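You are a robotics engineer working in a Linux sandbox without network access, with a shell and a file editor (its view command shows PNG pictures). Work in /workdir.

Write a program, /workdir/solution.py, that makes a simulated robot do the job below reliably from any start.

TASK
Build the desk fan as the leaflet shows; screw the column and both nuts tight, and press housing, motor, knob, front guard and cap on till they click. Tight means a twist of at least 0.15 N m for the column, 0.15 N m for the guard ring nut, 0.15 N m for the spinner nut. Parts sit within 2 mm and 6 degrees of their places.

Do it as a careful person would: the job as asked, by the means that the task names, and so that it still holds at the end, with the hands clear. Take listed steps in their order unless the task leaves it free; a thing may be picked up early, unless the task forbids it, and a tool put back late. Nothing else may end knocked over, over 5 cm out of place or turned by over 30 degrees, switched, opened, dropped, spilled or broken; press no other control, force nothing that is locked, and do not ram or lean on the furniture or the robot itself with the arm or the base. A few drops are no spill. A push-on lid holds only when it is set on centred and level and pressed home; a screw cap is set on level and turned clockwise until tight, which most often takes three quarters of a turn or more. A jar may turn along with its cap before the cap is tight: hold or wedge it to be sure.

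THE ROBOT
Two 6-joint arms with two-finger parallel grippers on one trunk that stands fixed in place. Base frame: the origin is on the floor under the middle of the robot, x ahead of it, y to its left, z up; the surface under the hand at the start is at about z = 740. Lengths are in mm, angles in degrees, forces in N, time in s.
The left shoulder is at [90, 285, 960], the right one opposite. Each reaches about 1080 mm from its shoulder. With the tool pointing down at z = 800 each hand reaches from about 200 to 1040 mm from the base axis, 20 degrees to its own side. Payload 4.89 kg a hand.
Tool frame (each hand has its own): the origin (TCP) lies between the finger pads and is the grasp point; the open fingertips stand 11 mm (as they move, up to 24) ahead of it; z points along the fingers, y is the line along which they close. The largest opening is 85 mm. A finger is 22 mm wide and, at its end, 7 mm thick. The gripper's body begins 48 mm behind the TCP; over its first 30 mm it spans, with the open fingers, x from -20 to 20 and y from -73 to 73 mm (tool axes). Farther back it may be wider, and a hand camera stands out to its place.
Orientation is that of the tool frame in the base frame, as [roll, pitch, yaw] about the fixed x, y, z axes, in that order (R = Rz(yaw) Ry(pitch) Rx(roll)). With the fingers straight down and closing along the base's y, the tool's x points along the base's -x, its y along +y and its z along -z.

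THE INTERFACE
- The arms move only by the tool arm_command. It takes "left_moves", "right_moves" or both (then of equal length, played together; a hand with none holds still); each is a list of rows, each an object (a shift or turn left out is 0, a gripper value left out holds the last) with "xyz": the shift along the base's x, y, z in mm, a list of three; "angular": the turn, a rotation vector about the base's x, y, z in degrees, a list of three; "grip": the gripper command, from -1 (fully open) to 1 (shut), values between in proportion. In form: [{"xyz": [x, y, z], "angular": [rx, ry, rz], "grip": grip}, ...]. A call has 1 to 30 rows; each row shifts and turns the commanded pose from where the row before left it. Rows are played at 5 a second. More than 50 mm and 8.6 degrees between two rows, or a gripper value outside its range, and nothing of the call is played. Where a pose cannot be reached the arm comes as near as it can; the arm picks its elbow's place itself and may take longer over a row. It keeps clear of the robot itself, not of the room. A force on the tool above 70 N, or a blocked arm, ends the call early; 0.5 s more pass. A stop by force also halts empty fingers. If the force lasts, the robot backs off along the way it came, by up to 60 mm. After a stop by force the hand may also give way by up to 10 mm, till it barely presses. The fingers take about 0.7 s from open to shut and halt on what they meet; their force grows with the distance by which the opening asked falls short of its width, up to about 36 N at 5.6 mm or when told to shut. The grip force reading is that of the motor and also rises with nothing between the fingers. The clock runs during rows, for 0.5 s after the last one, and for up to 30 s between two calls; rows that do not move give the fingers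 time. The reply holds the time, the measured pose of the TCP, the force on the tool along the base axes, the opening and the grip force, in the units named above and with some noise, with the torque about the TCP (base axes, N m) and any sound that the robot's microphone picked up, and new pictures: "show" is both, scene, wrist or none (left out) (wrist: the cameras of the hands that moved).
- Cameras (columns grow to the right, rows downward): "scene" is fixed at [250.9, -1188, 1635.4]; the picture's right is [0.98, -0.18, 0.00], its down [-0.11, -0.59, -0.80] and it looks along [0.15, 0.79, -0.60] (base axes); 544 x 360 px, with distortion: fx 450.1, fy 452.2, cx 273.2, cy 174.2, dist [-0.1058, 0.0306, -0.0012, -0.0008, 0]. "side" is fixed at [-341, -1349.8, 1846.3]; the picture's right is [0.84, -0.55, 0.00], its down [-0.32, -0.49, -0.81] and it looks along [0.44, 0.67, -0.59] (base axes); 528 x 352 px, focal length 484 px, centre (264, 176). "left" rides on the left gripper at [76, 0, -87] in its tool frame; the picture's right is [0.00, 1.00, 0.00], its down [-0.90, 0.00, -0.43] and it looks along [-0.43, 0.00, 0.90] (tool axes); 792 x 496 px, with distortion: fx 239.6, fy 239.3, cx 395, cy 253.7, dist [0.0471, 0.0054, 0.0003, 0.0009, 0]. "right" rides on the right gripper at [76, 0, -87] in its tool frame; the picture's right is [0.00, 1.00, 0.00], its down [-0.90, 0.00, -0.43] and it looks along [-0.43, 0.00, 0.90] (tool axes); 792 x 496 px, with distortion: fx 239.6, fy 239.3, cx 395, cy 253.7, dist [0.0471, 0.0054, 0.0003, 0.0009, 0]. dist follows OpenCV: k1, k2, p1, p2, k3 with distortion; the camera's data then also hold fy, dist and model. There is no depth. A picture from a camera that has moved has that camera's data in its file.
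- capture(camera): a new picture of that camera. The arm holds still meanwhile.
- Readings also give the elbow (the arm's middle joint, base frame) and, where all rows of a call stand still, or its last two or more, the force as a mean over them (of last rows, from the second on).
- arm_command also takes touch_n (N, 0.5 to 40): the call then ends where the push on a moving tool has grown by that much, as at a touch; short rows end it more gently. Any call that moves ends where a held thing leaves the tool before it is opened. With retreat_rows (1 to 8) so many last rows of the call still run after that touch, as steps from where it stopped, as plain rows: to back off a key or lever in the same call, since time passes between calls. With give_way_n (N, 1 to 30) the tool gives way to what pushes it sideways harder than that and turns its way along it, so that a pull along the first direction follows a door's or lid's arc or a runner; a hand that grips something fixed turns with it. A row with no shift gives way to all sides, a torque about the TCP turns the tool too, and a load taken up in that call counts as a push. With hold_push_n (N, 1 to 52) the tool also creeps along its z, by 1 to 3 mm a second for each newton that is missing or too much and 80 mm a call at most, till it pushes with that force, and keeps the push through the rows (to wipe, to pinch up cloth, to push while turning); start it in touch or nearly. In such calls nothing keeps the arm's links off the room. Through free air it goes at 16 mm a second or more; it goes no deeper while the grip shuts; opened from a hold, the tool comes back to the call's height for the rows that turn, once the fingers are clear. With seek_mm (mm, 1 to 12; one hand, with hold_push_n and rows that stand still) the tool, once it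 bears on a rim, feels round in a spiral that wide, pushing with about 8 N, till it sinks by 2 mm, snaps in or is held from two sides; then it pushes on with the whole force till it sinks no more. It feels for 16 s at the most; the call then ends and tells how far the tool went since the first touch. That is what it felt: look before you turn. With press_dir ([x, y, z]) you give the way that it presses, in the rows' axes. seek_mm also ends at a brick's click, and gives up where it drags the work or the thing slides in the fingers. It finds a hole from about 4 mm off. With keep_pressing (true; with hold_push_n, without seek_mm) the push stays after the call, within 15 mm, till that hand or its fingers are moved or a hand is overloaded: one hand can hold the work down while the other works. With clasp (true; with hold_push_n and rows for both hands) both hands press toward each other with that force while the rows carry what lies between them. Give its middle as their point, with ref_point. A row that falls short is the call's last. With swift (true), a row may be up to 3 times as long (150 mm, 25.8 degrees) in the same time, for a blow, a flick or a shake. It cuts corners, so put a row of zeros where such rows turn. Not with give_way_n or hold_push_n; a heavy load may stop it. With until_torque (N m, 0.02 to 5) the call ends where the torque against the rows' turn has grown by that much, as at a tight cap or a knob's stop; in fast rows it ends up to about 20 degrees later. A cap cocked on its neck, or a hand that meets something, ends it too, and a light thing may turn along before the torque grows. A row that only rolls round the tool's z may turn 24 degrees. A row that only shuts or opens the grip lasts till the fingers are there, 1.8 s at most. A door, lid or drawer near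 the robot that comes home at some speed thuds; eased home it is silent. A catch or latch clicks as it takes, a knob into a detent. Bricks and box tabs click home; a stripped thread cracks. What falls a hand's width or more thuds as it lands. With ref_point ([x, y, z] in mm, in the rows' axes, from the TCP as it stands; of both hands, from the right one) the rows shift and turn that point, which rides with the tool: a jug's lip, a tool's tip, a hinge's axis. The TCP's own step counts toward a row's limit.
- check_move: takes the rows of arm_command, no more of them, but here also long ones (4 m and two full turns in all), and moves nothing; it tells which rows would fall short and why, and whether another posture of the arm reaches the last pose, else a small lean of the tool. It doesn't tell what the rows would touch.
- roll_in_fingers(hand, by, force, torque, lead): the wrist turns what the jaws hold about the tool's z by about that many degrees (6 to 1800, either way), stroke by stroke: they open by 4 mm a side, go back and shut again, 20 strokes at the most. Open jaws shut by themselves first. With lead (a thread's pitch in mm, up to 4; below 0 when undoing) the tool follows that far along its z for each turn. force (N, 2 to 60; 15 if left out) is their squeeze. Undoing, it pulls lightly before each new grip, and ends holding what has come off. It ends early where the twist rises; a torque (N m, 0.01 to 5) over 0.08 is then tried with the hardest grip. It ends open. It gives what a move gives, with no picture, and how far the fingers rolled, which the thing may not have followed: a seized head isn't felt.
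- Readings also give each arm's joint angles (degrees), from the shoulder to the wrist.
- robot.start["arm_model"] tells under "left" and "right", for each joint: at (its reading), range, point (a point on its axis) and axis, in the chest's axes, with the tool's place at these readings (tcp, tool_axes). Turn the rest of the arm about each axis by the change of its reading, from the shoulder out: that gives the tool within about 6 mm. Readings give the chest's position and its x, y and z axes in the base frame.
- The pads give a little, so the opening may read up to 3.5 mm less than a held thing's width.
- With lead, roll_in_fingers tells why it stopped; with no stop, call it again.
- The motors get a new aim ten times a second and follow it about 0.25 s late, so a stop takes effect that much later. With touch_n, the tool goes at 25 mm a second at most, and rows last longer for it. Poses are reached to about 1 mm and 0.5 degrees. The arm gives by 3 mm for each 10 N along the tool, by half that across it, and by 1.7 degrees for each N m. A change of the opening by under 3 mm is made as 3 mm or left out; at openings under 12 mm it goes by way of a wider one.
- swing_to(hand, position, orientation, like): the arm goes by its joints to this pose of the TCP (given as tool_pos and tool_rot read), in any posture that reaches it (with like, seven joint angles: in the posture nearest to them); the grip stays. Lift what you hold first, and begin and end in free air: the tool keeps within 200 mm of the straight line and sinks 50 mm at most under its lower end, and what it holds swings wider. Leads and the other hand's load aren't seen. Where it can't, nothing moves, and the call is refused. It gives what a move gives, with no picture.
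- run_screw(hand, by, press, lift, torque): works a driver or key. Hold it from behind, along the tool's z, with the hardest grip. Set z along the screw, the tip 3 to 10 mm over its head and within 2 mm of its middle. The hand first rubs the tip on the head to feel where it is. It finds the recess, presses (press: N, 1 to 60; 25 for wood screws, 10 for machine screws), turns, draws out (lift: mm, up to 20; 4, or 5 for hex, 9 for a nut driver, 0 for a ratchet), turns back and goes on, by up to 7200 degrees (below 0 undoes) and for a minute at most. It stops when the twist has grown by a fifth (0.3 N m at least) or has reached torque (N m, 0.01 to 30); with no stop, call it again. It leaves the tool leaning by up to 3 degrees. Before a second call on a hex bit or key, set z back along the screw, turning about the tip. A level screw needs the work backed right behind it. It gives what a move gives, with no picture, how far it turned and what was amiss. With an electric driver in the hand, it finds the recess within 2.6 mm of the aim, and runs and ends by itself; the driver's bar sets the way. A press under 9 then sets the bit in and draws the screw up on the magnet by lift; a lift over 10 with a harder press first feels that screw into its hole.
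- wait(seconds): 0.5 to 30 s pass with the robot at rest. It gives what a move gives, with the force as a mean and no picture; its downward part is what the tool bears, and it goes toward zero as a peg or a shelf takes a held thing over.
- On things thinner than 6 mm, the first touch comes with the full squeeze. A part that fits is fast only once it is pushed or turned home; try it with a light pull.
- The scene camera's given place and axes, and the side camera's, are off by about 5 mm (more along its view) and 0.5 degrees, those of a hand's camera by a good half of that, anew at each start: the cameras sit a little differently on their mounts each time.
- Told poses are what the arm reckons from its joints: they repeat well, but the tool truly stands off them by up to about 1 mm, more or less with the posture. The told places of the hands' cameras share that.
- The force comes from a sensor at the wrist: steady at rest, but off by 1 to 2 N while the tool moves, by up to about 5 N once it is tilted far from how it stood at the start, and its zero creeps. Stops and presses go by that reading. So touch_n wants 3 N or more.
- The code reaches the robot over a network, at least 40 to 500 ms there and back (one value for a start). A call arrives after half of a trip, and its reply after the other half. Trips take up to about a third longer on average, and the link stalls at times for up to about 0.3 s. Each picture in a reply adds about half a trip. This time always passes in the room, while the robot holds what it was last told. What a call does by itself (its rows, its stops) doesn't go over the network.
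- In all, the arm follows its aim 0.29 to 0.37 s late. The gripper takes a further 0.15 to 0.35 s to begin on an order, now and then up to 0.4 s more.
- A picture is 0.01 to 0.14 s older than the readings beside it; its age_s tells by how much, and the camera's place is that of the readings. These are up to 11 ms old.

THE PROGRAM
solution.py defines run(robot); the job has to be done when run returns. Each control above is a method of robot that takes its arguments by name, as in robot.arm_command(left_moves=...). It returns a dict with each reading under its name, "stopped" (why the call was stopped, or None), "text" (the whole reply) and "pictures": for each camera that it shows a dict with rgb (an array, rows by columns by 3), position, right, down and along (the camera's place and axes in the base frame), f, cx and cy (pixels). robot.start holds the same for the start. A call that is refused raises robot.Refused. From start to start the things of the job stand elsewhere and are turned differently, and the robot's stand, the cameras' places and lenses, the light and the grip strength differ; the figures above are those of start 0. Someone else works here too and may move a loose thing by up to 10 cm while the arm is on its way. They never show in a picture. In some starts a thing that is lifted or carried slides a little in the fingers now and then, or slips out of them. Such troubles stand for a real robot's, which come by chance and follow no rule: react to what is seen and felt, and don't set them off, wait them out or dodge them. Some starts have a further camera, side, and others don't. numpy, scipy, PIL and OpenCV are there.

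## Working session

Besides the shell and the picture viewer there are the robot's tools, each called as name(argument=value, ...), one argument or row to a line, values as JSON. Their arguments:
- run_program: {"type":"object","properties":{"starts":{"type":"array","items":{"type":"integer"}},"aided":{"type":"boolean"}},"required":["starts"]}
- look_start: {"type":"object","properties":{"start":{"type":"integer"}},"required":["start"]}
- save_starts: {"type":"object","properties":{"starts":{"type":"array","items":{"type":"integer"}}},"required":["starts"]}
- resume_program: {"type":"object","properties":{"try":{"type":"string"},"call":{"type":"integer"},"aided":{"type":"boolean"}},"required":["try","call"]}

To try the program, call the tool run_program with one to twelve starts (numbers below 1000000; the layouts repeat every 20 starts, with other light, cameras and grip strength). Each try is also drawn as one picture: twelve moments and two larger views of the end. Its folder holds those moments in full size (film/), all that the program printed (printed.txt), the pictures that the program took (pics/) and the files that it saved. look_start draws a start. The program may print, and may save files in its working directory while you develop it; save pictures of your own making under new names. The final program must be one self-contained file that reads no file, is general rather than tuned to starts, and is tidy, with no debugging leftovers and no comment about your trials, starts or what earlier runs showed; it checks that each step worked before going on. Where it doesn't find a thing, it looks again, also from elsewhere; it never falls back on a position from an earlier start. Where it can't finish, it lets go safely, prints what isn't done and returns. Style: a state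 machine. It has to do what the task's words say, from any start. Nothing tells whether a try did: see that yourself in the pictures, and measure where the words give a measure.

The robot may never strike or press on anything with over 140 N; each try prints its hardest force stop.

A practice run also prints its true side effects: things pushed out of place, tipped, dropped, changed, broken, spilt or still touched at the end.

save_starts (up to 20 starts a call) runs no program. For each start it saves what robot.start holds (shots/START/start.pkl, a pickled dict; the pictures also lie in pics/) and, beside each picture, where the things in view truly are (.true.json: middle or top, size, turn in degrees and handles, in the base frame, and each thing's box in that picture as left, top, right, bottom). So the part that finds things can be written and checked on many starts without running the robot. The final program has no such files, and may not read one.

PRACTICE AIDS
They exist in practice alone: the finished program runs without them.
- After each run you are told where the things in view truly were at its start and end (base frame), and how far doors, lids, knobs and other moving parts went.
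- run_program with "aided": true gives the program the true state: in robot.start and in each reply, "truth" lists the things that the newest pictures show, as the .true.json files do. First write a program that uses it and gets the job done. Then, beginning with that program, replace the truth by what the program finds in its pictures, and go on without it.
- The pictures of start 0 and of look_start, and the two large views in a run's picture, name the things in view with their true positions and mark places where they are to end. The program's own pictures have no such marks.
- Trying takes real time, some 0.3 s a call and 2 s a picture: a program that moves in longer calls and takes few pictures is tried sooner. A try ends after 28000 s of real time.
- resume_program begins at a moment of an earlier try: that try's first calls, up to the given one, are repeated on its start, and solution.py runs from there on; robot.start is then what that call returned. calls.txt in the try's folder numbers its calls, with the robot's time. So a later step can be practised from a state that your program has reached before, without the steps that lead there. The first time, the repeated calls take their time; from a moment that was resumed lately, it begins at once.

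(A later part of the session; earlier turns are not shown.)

```bash
cd /workdir; cat src/c_whereabouts.py src/d_arm.py
```

```text
# ---------------------------------------------------------------- a part that lies anyhow

CUBE_TURNS = Rotation.create_group("O").as_matrix()
FLIP = turn([0, 180, 0])


def spread_ways(count):
    """Unit vectors, evenly over the sphere."""
    z, angle = 1 - (2 * np.arange(count) + 1) / count, np.arange(count) * np.pi * (3 - 5 ** 0.5)
    return np.c_[np.sqrt(1 - z * z) * np.cos(angle), np.sqrt(1 - z * z) * np.sin(angle), z]


def drawn(weights, count):
    """So many indices, spread by their weights, in an order of which each start is spread too."""
    sums = np.cumsum(weights, dtype=float)
    return np.searchsorted(sums, (np.arange(count) * (5 ** 0.5 - 1) / 2 + 0.3) % 1 * sums[-1])


@lru_cache(maxsize=2)
class Looks:
    """For each way from which a part may be seen: points on its edges, within it and beside it."""

    WAYS = spread_ways(220)
    COUNT = 160

    def __init__(self, kind):
        solid = [block for block in kind.blocks if block.solid]
        lines = joined([block.lines() for block in solid] + list(kind.holes))
        normals = unit(lines.points * (1, 1, 0)) * (lines.roles == WALL)[:, None]
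        within = np.vstack([block.grown(-2.5).lines().points for block in solid
                            if block.high - block.low > 6 and block.a + block.radius > 5])
        beside = np.vstack([block.grown(4.5).lines().points for block in solid])
        if not kind.tumbles:
            within, beside = kind.filled.points, kind.empty.points
        steps = np.geomspace(1.5, 2 * kind.reach + kind.height, 24)[:, None, None]
        rows = []
        for way in self.WAYS:
            shown = np.linalg.norm(np.cross(lines.tangents, way), axis=1) * (np.abs(normals @ unit(way * (1, 1, 0))) < 0.13)
            shown[shown > 0] *= kind.distance(lines.points[shown > 0] + steps * way, True).min(0) > -0.5
            free = kind.distance(beside + np.vstack([steps, -steps]) * way, not kind.tumbles).min(0) > 2
            edges = drawn(shown, self.COUNT)
            rows.append((lines.points[edges], lines.tangents[edges], within[drawn(np.ones(len(within)), self.COUNT)],
                         beside[drawn(free + 1e-6, self.COUNT)], shown.sum()))
        self.edges, self.tangents, self.within, self.beside, self.amount = (np.float32(column) for column in zip(*rows))
        self.amount /= self.amount.mean()


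class Sight:
    """A view, turned toward a spot and freed of distortion, with the depth of what is known to be there."""

    FOCUS, HALF = 240.0, 210
    BLURS = (3.0, 1.7, 0.7)

    def __init__(self, view, spot, kind, things):
        self.kind, eye = kind, view.camera().at
        along = unit(spot - eye)
        right = unit(np.cross(view.camera().axes[:, 1], along))
        self.camera = Pose(eye, np.c_[right, np.cross(along, right), along])
        steps = (np.arange(2 * self.HALF) - self.HALF) / self.FOCUS
        rays = np.dstack([*np.meshgrid(steps, steps), np.ones((len(steps),) * 2)]) @ self.camera.axes.T
        pixels = view.project(eye + 200 * rays)
        tones, shows = view.tones(pixels), cv2.erode(view.shows(pixels).astype(np.uint8), np.ones((5, 5), np.uint8))
        depths = cv2.resize(self.depths(rays[1::3, 1::3], things), shows.shape, interpolation=cv2.INTER_NEAREST)
        depths = cv2.dilate(depths, np.ones((3, 3), np.uint8)) * shows
        colour, edges = colour_of(tones, kind.colour).astype(np.float32), np.dstack(edges_of(tones)) * shows[..., None]
        self.maps = [np.dstack([cv2.GaussianBlur(edges, (0, 0), blur) * np.hypot(1, blur / 1.1),
                                cv2.GaussianBlur(colour, (0, 0), blur), depths]).astype(np.float32) for blur in self.BLURS]
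        self.hints = cv2.GaussianBlur(np.linalg.norm(edges, axis=-1) * colour, (0, 0), 0.7 * kind.reach)

    def depths(self, rays, things):
        """How far each ray goes till it meets the table or one of the things."""
        eye, stretch = self.camera.at, np.linalg.norm(rays, axis=-1)
        depths = (eye[2] - TABLE) / np.maximum(-rays[..., 2], 0.05)
        for thing in things:
            near = np.linalg.norm(np.cross(rays, thing.centre - eye), axis=-1) / stretch < thing.kind.girth
            depth = max(length(thing.centre - eye) - thing.kind.girth, 20) / stretch[near]
            for _ in range(30):
                gap = thing.kind.distance(thing.pose.local(eye + depth[:, None] * rays[near]), True)
                depth = np.minimum(depth + gap / stretch[near], 2000)
            depths[near] = np.minimum(depths[near], np.where(gap < 1.5, depth, np.inf))
        return depths.astype(np.float32)

    def sample(self, source, local):
        pixels = (local[..., :2] * (self.FOCUS / np.maximum(local[..., 2:], 1)) + self.HALF).astype(np.float32)
        return cv2.remap(source, pixels, None, cv2.INTER_LINEAR)

    def evidence(self, poses, level, count):
        """For each pose: the edge, the colour within and the colour beside, each as a sum and what it could be."""
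        looks, maps = Looks(self.kind), self.maps[level]
        poses = Pose(np.float32(self.camera.local(poses.at)), np.float32(self.camera.axes.T @ poses.axes))
        ways = np.argmax(-(poses.place_each(self.kind.centre[None]) @ poses.axes)[:, 0] @ looks.WAYS.T, axis=1)
        local = poses.place_each(looks.edges[ways, :count])
        tangents = looks.tangents[ways, :count] @ poses.axes.swapaxes(1, 2)
        x, y = np.moveaxis(tangents[..., :2] - local[..., :2] * (tangents[..., 2:] / local[..., 2:]), -1, 0)
        cos, sin, _, depth = np.moveaxis(self.sample(maps, local), -1, 0)
        seen = (local[..., 2] < depth + 3) * looks.amount[ways, None]
        edge = np.clip(((y * y - x * x) * cos - 2 * x * y * sin) / (x * x + y * y + 1e-6), -0.15, 0.7)
        sums = [(edge * seen).mean(1), seen.mean(1)]
        for points, slack in ((looks.within, 0), (looks.beside, 20)):
            local = poses.place_each(points[ways, :count // 2])
            _, _, colour, depth = np.moveaxis(self.sample(maps, local), -1, 0)
            seen = local[..., 2] < depth + slack
            sums += [(colour * seen).mean(1), seen.mean(1)]
        return np.array(sums)


def turned_about(poses, pivot, turns):
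    """The poses, each turned about a point of its own."""
    axes = turns @ poses.axes
    return Pose(poses.at + (poses.axes - axes) @ pivot, axes)


class Finder:
    """Searches views of a spot for a part in any pose: on the table, on other things or in its seat."""

    RANGE = 115.0
    SURE, POSSIBLE = 0.68, 0.33     # scores; a part in plain sight has about 1

    def __init__(self, views, kind, spot, room, things):
        self.kind, self.spot, self.dice = kind, spot, np.random.default_rng(0)
        self.things = [thing for thing in things
                       if length((thing.centre - spot)[:2]) < 2 * self.RANGE and thing.kind is not STRANGER]
        self.relief = Relief(room, self.things)
        self.sights = [Sight(view, spot, kind, self.things) for view in views]

    def likeness(self, poses, level, count):
        """How well the views show the part at each of the poses."""
        sums = np.hstack([np.mean([sight.evidence(poses[first:first + 8000], level, count) for sight in self.sights], 0)
                          for first in range(0, len(poses.at), 8000)])
        within, beside = sums[2::2] / (sums[3::2] + 0.02)
        colour = within * (1 - 0.5 * beside * (self.kind.colour != "grey"))
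        return np.maximum(sums[0], 0) / (sums[1] + 0.8) * colour / self.kind.clarity

    def guesses(self, count):
        """Poses in which the part may have come to rest."""
        kind, dice = self.kind, self.dice
        places = (self.spot + dice.uniform(-self.RANGE, self.RANGE, (30000, 3))) * (1, 1, 0)
        places[:, 2] = TABLE + 12 + (dice.random(len(places)) < 0.6) * (self.relief.under(places) - TABLE)
        hints = sum(sight.sample(sight.hints, sight.camera.local(places)[None])[0] for sight in self.sights)
        places = places[drawn(np.minimum(hints, np.percentile(hints, 99)) ** 2 + 1e-9, count)]
        tilts = dice.normal(0, 50 if kind.tumbles else 16, (count, 3)) * (1, 1, 0) * (dice.random((count, 1)) < 0.55)
        spins = dice.uniform(0, 360, (count, 1)) * UP
        axes = (Rotation.from_rotvec(tilts, degrees=True) * Rotation.from_rotvec(spins, degrees=True)).as_matrix()
        axes = np.float32(axes @ dice.choice(CUBE_TURNS if kind.tumbles else [np.eye(3), np.eye(3), FLIP], count))
        poses = Pose(np.float32((places - axes @ kind.centre) * (1, 1, 0)), axes)
        hull = poses.place_each(np.float32(kind.hull[drawn(np.ones(len(kind.hull)), 48)]))
        ground = np.where(places[:, 2:] > TABLE + 12, self.relief.under(hull), TABLE)
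        return poses.shifted((ground - hull[..., 2]).max(1)[:, None] * UP)

    def refined(self, poses, level, count, steps, tries, free=(1, 1, 1, 1, 1, 1), pivot=None):
        """The poses, each moved by chance steps to where the part shows best, and their scores.

        free tells which shifts and turns are tried; the turns are about its centre or a pivot of its own.
        """
        kind, scores, rows = self.kind, self.likeness(poses, level, count), np.arange(len(poses.at))
        for step in steps:
            shape = (2, len(rows) * tries)
            shifts, turns = step * self.dice.normal(size=(*shape, 3)) * (self.dice.random((*shape, 1)) < 0.7)
            turns = Rotation.from_rotvec(turns * free[3:] * 1.5 / kind.girth).as_matrix()
            tried = turned_about(poses[rows.repeat(tries)], kind.centre if pivot is None else pivot, turns)
            tried = tried.shifted(shifts * free[:3])
            sunk = TABLE - 1 - tried.at[:, 2] - (tried.axes[:, 2] @ kind.hull.T).min(1)
            tried = tried.shifted(np.maximum(sunk, 0)[:, None] * UP)
            results = self.likeness(tried, level, count)
            best = rows * tries + results.reshape(-1, tries).argmax(1)
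            better = results[best] > scores
            poses.at[better], poses.axes[better] = tried.at[best[better]], tried.axes[best[better]]
            scores = np.maximum(scores, results[best])
        flesh = poses.place_each(Looks(kind).within[0, :40])
        for thing in self.things:
            scores *= (1 - (thing.kind.distance(thing.pose.local(flesh), True) < 0).mean(1)) ** 3
        return poses, scores

    def distinct(self, poses, scores, count):
        """So many of the best poses, all different and not all in one place."""
        order = np.argsort(-scores)[:8000]
        ends = poses[order].place_each(self.kind.centre + 15 * np.array([(0, 0, 0), UP, (0, bool(self.kind.period), 0)]))
        chosen, scores = [], scores[order] + 1e-6
        while scores.any() and len(chosen) < count:
            best = np.argmax(scores)
            gaps = np.linalg.norm(ends - ends[best], axis=-1)
            scores = scores * (gaps.max(1) > 5) * 0.3 ** ((gaps[:, 0] < 35) / count)
            chosen.append(order[best])
        return poses[chosen]

    def find(self, seats=()):
        """The part where it shows best, or None."""
        kind, poses = self.kind, self.guesses(90000)
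        poses = self.distinct(poses, self.likeness(poses, 0, 24), 400)
        poses = self.distinct(*self.refined(poses, 0, 32, (3, 3, 2, 2), 12), 80)
        poses = self.distinct(*self.refined(poses, 1, 64, (2, 2, 1.5, 1, 1), 16), 10)
        body = (kind.blocks[0].low + kind.blocks[0].high) / 2 * UP
        rolls = CUBE_TURNS if kind.tumbles else [FLIP, *map(turn_z, range(0, 360, 8))]
        twins = [turned_about(pose, body, pose.axes @ roll @ pose.axes.T) for pose in poses[:3] for roll in rolls]
        poses = self.distinct(*self.refined(row_of([*poses, *twins, *seats]), 1, 64, (1.5, 1, 1), 12), 14)
        poses, scores = self.refined(poses, 2, 160, (1, 1, 0.7, 0.7, 0.7, 0.5, 0.5, 0.3, 0.3), 30)
        thing = Thing(kind, poses[np.argmax(scores)], scores.max(), True)
        if kind.reversible and thing.tilt > 90:
            thing.pose = thing.pose @ Pose(2 * kind.centre, FLIP)
        if thing.tilt < 12 and thing.pose.at[2] < TABLE + 4:
            poses, scores = self.refined(row_of([upright(*thing.middle, thing.yaw)]), 2, 160, (1, 0.5, 0.3), 40,
                                         (1, 1, 0, 0, 0, 1))
            if scores[0] > 0.85 * thing.score:
                thing.pose = poses[0]
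        return thing if thing.score > self.POSSIBLE else None


def hold_seen(view, kind, held):
    """The part in the fingers, in the tool's frame, near where it is taken to be."""
    expected = view.tool @ held
    finder = Finder([view.with_load()], kind, expected.place(kind.centre), None, [])
    twists = range(-12, 13, 4) if kind is COVER else (0,)
    poses = row_of([expected.raised(-slide).spun(twist) for slide in np.arange(-2, 11, 1.5) for twist in twists])
    turns = (0, 0, 0) if kind.tumbles else (1, 1, kind in (COVER, REAR_GUARD))
    free, pinch = np.r_[0, 0, 1, turns], held.local(tip_ahead(view.gap) * UP - 4 * UP)
    poses = finder.distinct(*finder.refined(poses, 1, 80, (1, 1, 0.7), 8, free, pinch), 5)
    poses, scores = finder.refined(poses, 2, 160, (1, 0.7, 0.5, 0.5, 0.3, 0.3, 0.2, 0.2), 20, free, pinch)
    return Thing(kind, view.tool.inverse() @ poses[np.argmax(scores)], scores.max())


# ---------------------------------------------------------------- the arms

class Setback(Exception):
    """Something did not go as it was meant to."""


@dataclass
class Load:
    """The part in a hand."""
    kind: Kind
    held: Pose              # in the tool's frame
    width: float


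def hand_balls(gap):
    """Balls (x, y, z, radius in the tool's frame) that cover the gripper and its camera."""
    tip, inner = tip_ahead(gap), gap / 2
    balls = []
    for s in (-1, 1):
        balls += [(x, s * (inner + 3.5), tip - 3.5, 3.5) for x in (-8, 0, 8)]
        balls += [(x, s * (inner + 6.3), tip - back, 6.3) for x in (-5.5, 5.5) for back in (12, 22, 32)]
        balls += [(x, s * (inner + 15), tip - 50, 14) for x in (-5, 5)]
        balls += [(0, s * (30 + 0.27 * gap), -64, 22), (0, s * 20, -70, 24)]
        balls += [(82, s * 14, -100, 30)]
    balls += [(0, 0, z, 46) for z in (-105, -140, -175)] + [(48, 0, -125, 30)]
    return np.array(balls, float)


def fingers_down(at, yaw, tilt=0.0):
    """A pose of the tool that points down, tilted about the line along which the fingers close."""
    return Pose(np.array(at, float), turn_z(yaw) @ FINGERS_DOWN @ turn([0, tilt, 0]))


def yaw_of(tool):
    return np.degrees(np.arctan2(-tool.axes[0, 1], tool.axes[1, 1]))


def backed_off(tool, distance):
    return tool.shifted(-distance * tool.axes[..., 2])


def hand_at(tools, gap, load=None):
    """For each pose of a row the balls that cover the hand and what it holds."""
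    balls = hand_balls(gap)
    if load:
        balls = np.vstack([balls, np.c_[load.held.place(load.kind.hull), np.zeros(len(load.kind.hull))]])
    points = tools.place_each(balls[:, :3])
    return np.concatenate([points, np.broadcast_to(balls[:, 3:], points.shape[:-1] + (1,))], -1)


class Arm:
    """One arm: its readings, its kinematics, and its moves."""

    def __init__(self, robot, side):
        self.robot, self.side, self.eye = robot, side, Eye()
        self.load, self.clicked = None, False
        model = robot.start["arm_model"][side]
        chest = Pose(np.array(robot.start["chest position"], float), np.array(robot.start["chest axes"], float).T)
        self.used = [k for k, (low, high) in enumerate(model["range"]) if high > low]
        self.zero, self.range, points, axes = (np.array(model[k], float)[self.used]
                                               for k in ("at", "range", "point", "axis"))
        self.points, self.axes = chest.place(points), axes @ chest.axes.T
        self.axes /= np.linalg.norm(self.axes, axis=1, keepdims=True)
        self.read(robot.start)
        self.home = self.pose
        self.outward = np.sign(self.points[0][1])
        self.park = fingers_down((430, 370 * self.outward, 1200), 0)
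        self.parked = self.solve(self.park, spare=-1)

    def read(self, reply):
        self.pose = Pose(np.array(reply[self.side + "_tool_pos"], float),
                         Rotation.from_euler("xyz", reply[self.side + "_tool_rot"], degrees=True).as_matrix())
        self.joints = np.array(reply[self.side + "_joint angles"], float)[self.used]
        self.force = np.array(reply[self.side + "_force"], float)
        self.torque = np.array(reply[self.side + "_wrist_torque"], float)
        self.gap = float(reply[self.side + "_finger_gap"])

    # -- kinematics

    def chain(self, joints):
        """A point on each joint's axis, the axes, and the tool's pose."""
        at, axes, pivots, directions = np.zeros(3), np.eye(3), [], []
        for point, axis, change in zip(self.points, self.axes, joints - self.zero):
            pivots.append(at + axes @ point)
            directions.append(axes @ axis)
            axes = axes @ turn(axis * change)
            at = pivots[-1] - axes @ point
        return np.array(pivots), np.array(directions), Pose(at, axes) @ self.home

    def solve(self, pose, near=None, spare=1.0):
        """Joint angles for a pose of the tool, or None; spare scales what is kept free of their ranges."""
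        joints = (self.joints if near is None else near).copy()
        for _ in range(30):
            pivots, axes, tool = self.chain(joints)
            miss = np.r_[pose.at - tool.at, 200 * np.radians(rotation_vector(pose.axes @ tool.axes.T))]
            if length(miss) < 0.2:
                joints[5] = wrap(joints[5])
                inside = ((joints > self.range[:, 0] + spare * np.array([4, 4, 10, 4, 4, 8]))
                          & (joints < self.range[:, 1] - spare * np.array([6, 6, 6, 6, 6, 8])))
                return joints if inside.all() and length(pivots[4] - pivots[1]) > 160 + 15 * spare else None
            rates = np.c_[np.cross(axes, tool.at - pivots), 200 * axes]
            change = np.degrees(np.linalg.solve(rates @ rates.T + 25 * np.eye(6), rates @ miss))
            joints += change * min(1, 25 / np.abs(change[:5]).max())
        return None

    def postures(self, poses, near=None, spare=1.0):
        """Joint angles for poses that follow each other, or None."""
        found = []
        for pose in poses:
            joints = self.solve(pose, found[-1] if found else near, spare)
            if joints is None or (found and abs(joints[5] - found[-1][5]) > 180):
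                return None
            found.append(joints)
        return found

    def link_balls(self, joints):
        """Balls (x, y, z, radius) that cover the arm up to the wrist, and the tool's pose."""
        pivots, axes, tool = self.chain(joints)
        elbow = pivots[2] + axes[1] * ((pivots[1] - pivots[2]) @ axes[1])
        wrist = pivots[4] + axes[4] * ((pivots[5] - pivots[4]) @ axes[4])
        links = [(pivots[1], elbow, 7, 65), (pivots[2], pivots[3], 8, 60), (pivots[4], wrist, 3, 62)]
        return np.vstack([np.c_[np.linspace(a, b, count), np.full(count, radius)]
                          for a, b, count, radius in links]), tool

    def all_balls(self, joints):
        """The same with the hand's body."""
        links, tool = self.link_balls(joints)
        hand = hand_at(tool, FULL_GAP)
        return np.vstack([links, hand[hand[:, 3] > 20]])

    # -- moves

    def send(self, rows, **options):
        """Plays rows. Gives the last reply; a stop that the options do not ask for is a setback."""
        for first in range(0, len(rows), 30):
            last = first + 30 >= len(rows)
            extras = {key: value for key, value in options.items() if last or key != "show"}
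            reply = self.robot.arm_command(**{self.side + "_moves": rows[first:first + 30]}, **extras)
            self.read(reply)
            self.clicked |= "snap" in reply["text"]
            if reply["stopped"]:
                break
        stopped = reply["stopped"] or ""
        if self.load and ("left the tool" in stopped or self.gap < max(self.load.width - 5, 2.5)):
            name, self.load = self.load.kind.name, None
            raise Setback(f"the {name} slipped out of the fingers")
        if stopped and ("blocked" in stopped or not options.keys() & {"touch_n", "until_torque", "seek_mm"}):
            raise Setback(stopped)
        return reply

    def follow(self, poses, step=45.0, **options):
        """Moves straight from pose to pose, by at most step a row. Gives the last reply."""
        rows = []
        for start, end in zip([self.pose, *poses], poses):
            shift, spin = end.at - start.at, rotation_vector(end.axes @ start.axes.T)
            count = int(np.ceil(max(length(shift) / step, length(spin) / 8.4) - 1e-4))
            rows += [{"xyz": (shift / count).tolist(), "angular": (spin / count).tolist()} for _ in range(count)]
        return self.send(rows or [{}], **options)

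    def feel(self, poses, step, force):
        """Moves through the poses till the tool meets something; gives whether it did."""
        return bool(self.follow(poses, step, touch_n=force)["stopped"])

    def settle(self, pose, within=0.35):
        """Takes out what a move has left between the tool and the pose."""
        for _ in range(4):
            miss = pose.at - self.pose.at
            spin = rotation_vector(pose.axes @ self.pose.axes.T)
            if length(miss[:2]) < within and abs(miss[2]) < 3 * within and length(spin) < within:
                return
            if length(miss) > 25 or length(spin) > 6:
                break
            self.send([{"xyz": miss.tolist(), "angular": spin.tolist()}, {}])
        if length(pose.at - self.pose.at) > 2 + within:
            raise Setback("the arm does not get to its place")

    def open(self, gap):
        self.load = None
        self.send([{"grip": float(np.clip(1 - 2 * gap / FULL_GAP, -1, 1))}])

    def shut_on(self, load):
        self.send([{"grip": 1.0}])
        if not max(load.width - 4, 3) < self.gap < load.width + 2:
            self.open(max(self.gap, load.width) + 8)
            raise Setback(f"the fingers did not close on the {load.kind.name}")
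        self.load = load

    def unload(self):
        """Rises till the tool no longer presses."""
        for _ in range(5):
            if self.force[2] < 2:
                return
            self.send([{"xyz": [0, 0, self.force[2] / 3.2]}, {}, {}])

    def look(self):
        picture = self.send([{}], show="wrist")["pictures"][self.side]
        held = self.load.held.place(self.load.kind.hull) if self.load else None
        return View(self.eye, picture, self.pose, self.gap, held)
```

```bash
cd /workdir; cat src/e_plan.py
```

```text
# ---------------------------------------------------------------- planning

def fitting_grips(kind):
    """The tool's poses on a part, in the part's frame, by which it can be fitted."""
    grip = kind.grip
    centred = not any(grip.tips[:2])
    spins = range(0, 360, 15 if centred or not kind.period else int(kind.period))
    return row_of([upright(0, 0, 0, spin) @ fingers_down(grip.tips, 0) @ upright(0, 0, -tip_ahead(grip.width), flip)
                   for spin in spins for flip in ((0,) if centred else (0, 180))])


def pinches(kind, up):
    """The part's width, the way of closing and the points between the pads, for each way to pinch it."""
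    level = unit(np.cross(UP, up + (1e-6, 0, 0)) * 1e6)
    for block in kind.blocks:
        half = np.array([block.a, block.b, (block.high - block.low) / 2])
        core = np.linspace(block.low, block.high, 9)[:, None] * UP
        if block.a:
            for way in np.eye(3):
                face = np.array(list(product((-1, -0.5, 0, 0.5, 1), repeat=3))) * half * (1 - way)
                yield 2 * half @ way, way, np.unique(face, axis=0) + core[4]
        elif block.solid and half[2] > 4 and 5 < block.radius < 30:
            for angle in range(0, 180, 15):
                yield 2 * block.radius, turn_z(angle) @ level, core
        elif kind is REAR_GUARD and block.solid and half[2] > 4:
            for angle in range(0, 360, 15):
                way = turn_z(angle) @ level
                yield block.radius - block.inner, way, core + way * (block.radius + block.inner) / 2


def pinching(width, way, contact, approach):
    """Poses of the tool for a pinch from one side, and how deep the part then sits in the pads."""
    axes = np.c_[np.cross(way, approach), way, approach]
    offsets = np.array(list(product((0, -4, 4, -8, 8, -14, 14), (0,), (12, 8, 5, 2, -1, -4))), float)
    tips = contact.mean(0) + offsets @ axes.T
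    x, _, z = np.moveaxis((contact - tips[:, None]) @ axes, -1, 0)
    bite = np.minimum(np.minimum(11 - np.abs(x), -z), 32 + z).max(1)
    return Pose(tips - tip_ahead(width) * approach, np.broadcast_to(axes, (len(tips), 3, 3))), bite


@dataclass
class Grasp:
    cost: float
    load: Load
    gap: float              # the opening on the way to the part
    pick: Pose              # of the tool
    up: np.ndarray = None   # the part's own way that is to point up when it is set aside


@dataclass
class Plan:
    """How an arm takes a part, and how it puts it into the fan or onto another place of the table."""
    arm: Arm
    thing: Thing
    load: Load
    gap: float
    pick: Pose
    put: Pose               # of the tool
    aside: Thing = None     # the part at that other place
    in_seat: bool = False   # whether it has only to go on from where it is


class Bench:
    """What is known to be where, and the ways of the arms between it all."""

    def __init__(self, arms):
        self.arms, self.room, self.fan, self.loose = arms, None, None, []
        self.shunned = []       # poses of the tool at which a grasp has failed

    def things(self, without=()):
        known = [self.fan, *self.loose, *(self.room.strangers if self.room else [])]
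        return [thing for thing in known if thing is not None and thing not in without]

    # -- clearance

    def clearance(self, balls, without=(), table=True):
        """For each set of balls its least distance from the table, the room and the things."""
        points, radii = balls[..., :3], balls[..., 3]
        least = points[..., 2] - TABLE if table else np.full(radii.shape, 100.0)
        if self.room:
            least = np.minimum(least, self.room.distance(points) - 8)
        for thing in self.things(without):
            near = np.linalg.norm(points - thing.centre, axis=-1) < radii + thing.kind.girth + 30
            if near.any():
                least[near] = np.minimum(least[near], thing.distance(points[near]))
        return (least - radii).min(-1)

    def hand_clearance(self, tools, gap, load=None, without=()):
        return self.clearance(hand_at(row_of(tools), gap, load), without).min()

    def links_are_clear(self, arm, postures, margin):
        return self.clearance(np.vstack([arm.link_balls(joints)[0] for joints in postures])) > margin

    def arms_are_apart(self, arm, postures, parked=False):
        """Whether the arm keeps clear of the other one where that is now, or else where it parks."""
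        other = next(other for other in self.arms if other is not arm)
        theirs = other.all_balls(other.parked if parked else other.joints)
        mine = np.vstack([arm.all_balls(joints) for joints in postures])
        gaps = np.linalg.norm(mine[:, None, :3] - theirs[:, :3], axis=-1) - mine[:, 3:] - theirs[:, 3]
        return gaps.min() > (25 if parked else 10)

    def can_reach(self, arm, tools):
        postures = arm.postures(tools)
        return bool(postures) and self.links_are_clear(arm, postures, 6) and self.arms_are_apart(arm, postures, True)

    # -- ways

    def way_out(self, tool, gap, load=None, without=()):
        """The tool's pose, or one straight back from it or from the fan, above which all is free; or None."""
        if self.fan is None:
            return tool
        least = min(self.hand_clearance([tool], gap, load, without) - 1, 2)
        away = unit((tool.at - self.fan.middle) * (1, 1, 0)) + 0.15 * UP
        for distance, way in product((0, 30, 60, 100, 150), (-tool.axes[:, 2], away)):
            out = tool.shifted(distance * way)
            tools = [tool.shifted(part * way) for part in range(0, distance, 10)]
            if self.hand_clearance(tools + [out.raised(rise) for rise in range(0, 260, 12)], gap, load, without) > least:
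                return out
        return None

    def crossings(self, arm, start, end):
        """Ways from above one pose to above another, the best first.

        A load goes as low as is free and, where it can, between the things; an empty hand goes over them all.
        """
        first, last = (arm.solve(pose, spare=-1) for pose in (start, end))
        if first is None or last is None:
            return
        shares = np.linspace(0, 1, 61)
        axes = np.array([arm.chain(first + share * (last - first))[2].axes for share in shares])
        axes[[0, -1]] = start.axes, end.axes
        balls = hand_at(Pose(np.zeros((len(shares), 3)), axes), arm.gap, arm.load)
        under = -(balls[..., 2] - balls[..., 3]).min(-1)
        span = (end.at - start.at) * (1, 1, 0)
        side = np.cross(UP, unit(span + (1e-3, 0, 0)))
        bends = [(0.5, 0), *product((0.1, 0.3, 0.5, 0.7, 0.9), (-200, -150, -110, -70, -35, 35, 70, 110, 150, 200))]
        paths, spans = [], []
        for along, aside in bends:
            corners = np.array([start.at, start.at + along * (end.at - start.at) + aside * side, end.at])
            stations = np.r_[0, np.cumsum(np.linalg.norm(np.diff(corners[:, :2], axis=0), axis=1) + 1e-3)]
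            paths.append(np.transpose([np.interp(shares * stations[-1], stations, values) for values in corners.T]))
            spans.append(stations[-1])
        paths, spans = np.array(paths), np.array(spans)
        heights = np.maximum(TABLE + under + (12 if arm.load else 85),
                             Relief(self.room, self.things()).headroom(paths[..., :2], balls, 12))
        heights[:, [0, -1]] = np.maximum(heights[:, [0, -1]], (start.at[2], end.at[2]) if arm.load else 0)
        heights = np.minimum(np.maximum.accumulate(heights, 1), np.maximum.accumulate(heights[:, ::-1], 1)[:, ::-1])
        costs = spans + heights.max(1)
        if arm.load:
            fall = np.minimum(heights - under - TABLE, 90) + 200 * ~self.room.holds(paths, 25)
            costs += spans * fall.mean(1) / 15
        order, pace = np.argsort(costs), 30 if arm.load else 42
        swing = max(np.abs(last - first)[5], length(rotation_vector(end.axes @ start.axes.T)))
        for rise, step, k in [*product((0, 50, 110, 180), (pace, 12), order[:3]), *product((0, 110, 220), (12,), order[3::2])]:
            stops = np.linspace(0, len(shares) - 1, int(max(spans[k] / step, swing / 8)) + 2)
            stops = np.unique(stops.round().astype(int))
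            level = np.maximum(heights[k], min(heights[k, 0], heights[k, -1]) + rise)
            level = maximum_filter1d(level, 2 * np.diff(stops).max() + 1)
            if not arm.load and step == pace:
                level = np.maximum(level, paths[k, :, 2])
            yield [Pose(np.r_[paths[k, stop, :2], level[stop]], axes[stop]) for stop in stops]

    def route(self, arm, goal, into=()):
        """Poses that lead to the goal, or None; the last two come down on it, and may lead in between things."""
        start = self.way_out(arm.pose, arm.gap, arm.load) or arm.pose
        end = self.way_out(goal, arm.gap, arm.load, into) or goal
        for crossing in self.crossings(arm, start, end):
            postures = arm.postures([*crossing, end, goal], arm.joints, 0.2)
            if (postures and abs(postures[0][5] - arm.joints[5]) < 180 and self.links_are_clear(arm, postures, -4)
                    and self.hand_clearance(crossing, arm.gap, arm.load) > -4 and self.arms_are_apart(arm, postures)):
                return [start, *crossing, end, goal]
        return None

    def free_turn(self, arm, way):
        """How far the wrist can turn about the upright tool: anticlockwise for way 1, else clockwise."""
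        step = 10 * way * np.sign(arm.chain(arm.joints)[1][5] @ UP)
        for count in range(1, 36):
            if (abs(arm.joints[5] + count * step) > arm.range[5, 1] - 8
                    or self.hand_clearance([arm.pose.spun(10 * way * count)], arm.gap + 10, None, [self.fan]) < 5):
                break
        return 10 * (count - 1)

    def outlooks(self, arm, spot, yaw, distance, slant=0.0, spread=180):
        """Poses from which the arm's camera sees the spot.

        At best the tool points down at this yaw, and the camera looks so far aslant toward the fingers.
        """
        sight = turn([0, -slant, 0]) @ UP
        yaws = yaw + np.array(sorted(range(-spread, spread + 1, 20), key=abs))
        for tilt, more in ((0, 0), (0, 35), (0, 80), (20, 20), (40, 30), (0, 150), (40, 110)):
            for angle, sign in product(yaws, (1, -1) if tilt else (1,)):
                axes = fingers_down(spot, angle, sign * tilt).axes
                pose = Pose(spot - axes @ (CAMERA_IN_TOOL + (distance + more) * sight), axes)
                if (axes[2] @ sight < -0.6 and self.hand_clearance([pose], arm.gap, arm.load) > 14
                        and self.can_reach(arm, [pose, pose.raised(20)]) and self.way_out(pose, arm.gap, arm.load)):
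                    yield pose

    # -- grasps

    def openings(self, thing, on_part, width):
        """For poses of the tool on a thing: the opening to go there with, and a cost that is endless where none is free."""
        picks = thing.pose @ on_part
        gaps, costs = np.zeros(len(picks.at)), np.full(len(picks.at), np.inf)
        shut = hand_at(picks, width)
        open_yet = (self.clearance(shut, [thing], False) > 1) & ((shut[..., 2] - shut[..., 3]).min(-1) > TABLE + 1.4)
        for extra in (16, 9):
            gap, chosen = min(width + extra, FULL_GAP), np.flatnonzero(open_yet)
            balls = np.concatenate([hand_at(backed_off(picks[chosen], back), gap) for back in (0, 12, 25, 45)], 1)
            free = self.clearance(balls, [thing], False)
            good = (free > 2) & ((thing.distance(balls[..., :3]) - balls[..., 3]).min(-1) > 1)
            gaps[chosen[good]], open_yet[chosen[good]] = gap, False
            costs[chosen[good]] = 2 * (16 - extra) + 3 * np.maximum(10 - free[good], 0)
        return gaps, costs

    def fitting_grasps(self, thing):
        on_part, width = fitting_grips(thing.kind), thing.kind.grip.width
        gaps, costs = self.openings(thing, on_part, width)
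        return [Grasp(costs[k], Load(thing.kind, on_part[k].inverse(), width), gaps[k], thing.pose @ on_part[k])
                for k in np.flatnonzero(gaps)]

    def tidying_grasps(self, thing):
        """Grasps on a thing that lies anyhow, by which it can be set down as nearly upright as may be."""
        kind, up, found = thing.kind, thing.pose.axes[2], []
        for width, way, contact in pinches(kind, up):
            if abs(way @ up) > 0.5:
                continue
            across = np.cross(way, UP) if abs(way[2]) < 0.5 else np.array([1.0, 0, 0])
            stances = [np.cross(across, way), across, -across, np.cross(way, across)] if kind.tumbles else [UP]
            for lean, facing in product((0, -14, 14, -27, 27, -38, 38, -45, 45, -52, 52), (1, -1)):
                approach = turn(lean * way) @ unit(way * (way @ up) - up)
                on_part, bite = pinching(width, facing * way, contact, approach)
                shut = hand_at(on_part, width)
                bite[(kind.distance(shut[..., :3]) - shut[..., 3]).min(-1) < -1.2] = 0
                ends = {}
                for number, then_up in enumerate(stances):
                    height = (shut[..., :3] @ then_up - shut[..., 3]).min(-1) - (kind.hull @ then_up).min()
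                    tilt = angle_between(-approach, then_up)
                    if tilt < 56 and (then_up[2] > -0.5 or kind is not MOTOR):
                        ends[number] = np.where((height > 1.4) & (bite > 3), 200 * (1 - then_up[2]) + tilt ** 2 / 100, np.inf)
                if not ends:
                    continue
                gaps, costs = self.openings(thing, on_part, width)
                costs += (angle_between(-approach, up) ** 2 / 100 + 60 * abs(way @ up) + 6 * np.maximum(8 - bite, 0)
                          + 0.5 * np.linalg.norm(on_part.at + (tip_ahead(width) - 7) * approach - contact.mean(0), axis=1))
                for number, then in ends.items():
                    k = np.argmin(costs + then)
                    if np.isfinite(costs[k] + then[k]):
                        found.append(Grasp(costs[k] + then[k], Load(kind, on_part[k].inverse(), width), gaps[k],
                                           thing.pose @ on_part[k], stances[number]))
        return found

    def reachable(self, grasps, thing, arms):
        """The grasps that one of the arms can make, each with its arm, the best first."""
        def cost(option):
            arm, grasp = option
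            swing, *likeness = (length(rotation_vector(grasp.pick.axes @ pose.axes.T)) for pose in [arm.pose, *self.shunned])
            return grasp.cost + swing / 30 + 40 * arms.index(arm) + sum(3 * max(40 - angle, 0) for angle in likeness)

        arms = [arm for arm in arms if length((thing.middle - arm.points[0])[:2]) < 1150]
        for arm, grasp in sorted(product(arms, grasps), key=cost):
            out = self.way_out(grasp.pick, grasp.load.width, grasp.load, [thing])
            if out and self.can_reach(arm, [backed_off(grasp.pick, 45), grasp.pick, out.raised(60)]):
                yield arm, grasp

    def seat_for(self, arm, load, step, near):
        """The tool's pose that puts the load into its seat, turned as little as need be from near."""
        seat = self.fan.pose @ step.seat(step.home)
        puts = [seat.spun(spin) @ load.held.inverse() for spin in range(0, 360, 360 if step.kind.period else 15)]
        wrist = arm.solve(near)

        def cost(put):
            cramped = max(3 - self.hand_clearance([put], load.width + 6), 0)
            joints = arm.solve(put)
            return np.inf if joints is None else 400 * round(cramped) + (0 if wrist is None else abs(joints - wrist)[5])

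        for put in sorted(puts, key=cost):
            tools = [put.raised(8), put.raised(step.entry - step.home + 30)]
            if self.hand_clearance(tools, load.width + 10, None, [self.fan]) > 4 and self.can_reach(arm, tools):
                return put
        return None

    def spot_for(self, arm, load, up, near, without=()):
        """The load, this way up, on a free and handy place of the table near a pose of the tool; or None."""
        rest = load.kind.resting(up)
        spots = np.array(list(product(np.arange(40, 460, 20) + self.room.front, np.arange(-480, 481, 20), [TABLE + 10])))
        free = np.min([self.room.distance(spots) - 50, spots[:, 0] - self.room.front - 10,
                       np.linalg.norm((spots - self.fan.middle)[:, :2], axis=1) - self.fan.kind.reach - 0.3 * self.fan.kind.height]
                      + [np.linalg.norm(spots[:, None, :2] - thing.hull()[:, :2], axis=-1).min(1)
                         for thing in self.things(without)], axis=0)
        free -= np.linalg.norm(rest.place(load.kind.hull)[:, :2], axis=1).max()
        reach = np.linalg.norm((spots - arm.points[0])[:, :2], axis=1)
        cost = np.linalg.norm(spots - near.at, axis=1) - 8 * np.minimum(free, 45)
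        usable = np.flatnonzero((free > 14) & (reach > 380) & (reach < 760))
        handy = (k for k in usable[np.argsort(cost[usable])]
                 if self.can_reach(arm, [fingers_down(spots[k] + (0, y, 20), 0) for y in (-30, 30)]))
        wrist = arm.solve(near, spare=-1)
        for k in islice(handy, 0, 45, 3):
            options = []
            for yaw in range(0, 360, 20):
                pose = upright(*spots[k, :2], TABLE, yaw) @ rest
                put = pose @ load.held.inverse()
                tools = [put.raised(8), backed_off(put, 50), put.raised(50)]
                top = np.degrees(np.arctan2(*pose.axes[1::-1, 2]))
                righting = [fingers_down(put.at, top + flip, tilt) for flip, tilt in ((0, 45), (180, -45))]
                if (self.hand_clearance(tools, load.width + 14, None, without) > 6 and self.can_reach(arm, tools)
                        and (abs(up[2]) > 0.5 or any(self.can_reach(arm, [tool, backed_off(tool, 50)]) for tool in righting))):
                    options.append((0 if wrist is None else np.abs(arm.solve(tools[0]) - wrist).max(), yaw, pose))
            if options:
                return Thing(load.kind, min(options)[2])
        return None

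    def plans(self, thing, step, arms):
        """Ways to get the part into the fan, or else to a place or a stance from which that works."""
        if thing.stands:
            for arm, grasp in self.reachable(self.fitting_grasps(thing), thing, arms):
                put = self.seat_for(arm, grasp.load, step, grasp.pick)
                if put:
                    yield Plan(arm, thing, grasp.load, grasp.gap, grasp.pick, put)
        for arm, grasp in islice(self.reachable(self.tidying_grasps(thing), thing, arms), 8):
            aside = self.spot_for(arm, grasp.load, grasp.up, grasp.pick, [thing])
            if aside:
                yield Plan(arm, thing, grasp.load, grasp.gap, grasp.pick, aside.pose @ grasp.load.held.inverse(), aside)


    def plans_in_seat(self, thing, rise, arms):
        """Ways to take hold of a part that sits in its seat but is not home."""
        for arm, grasp in self.reachable(self.fitting_grasps(thing), thing, arms):
            yield Plan(arm, thing, grasp.load, grasp.gap, grasp.pick, grasp.pick.raised(-rise), in_seat=True)
```

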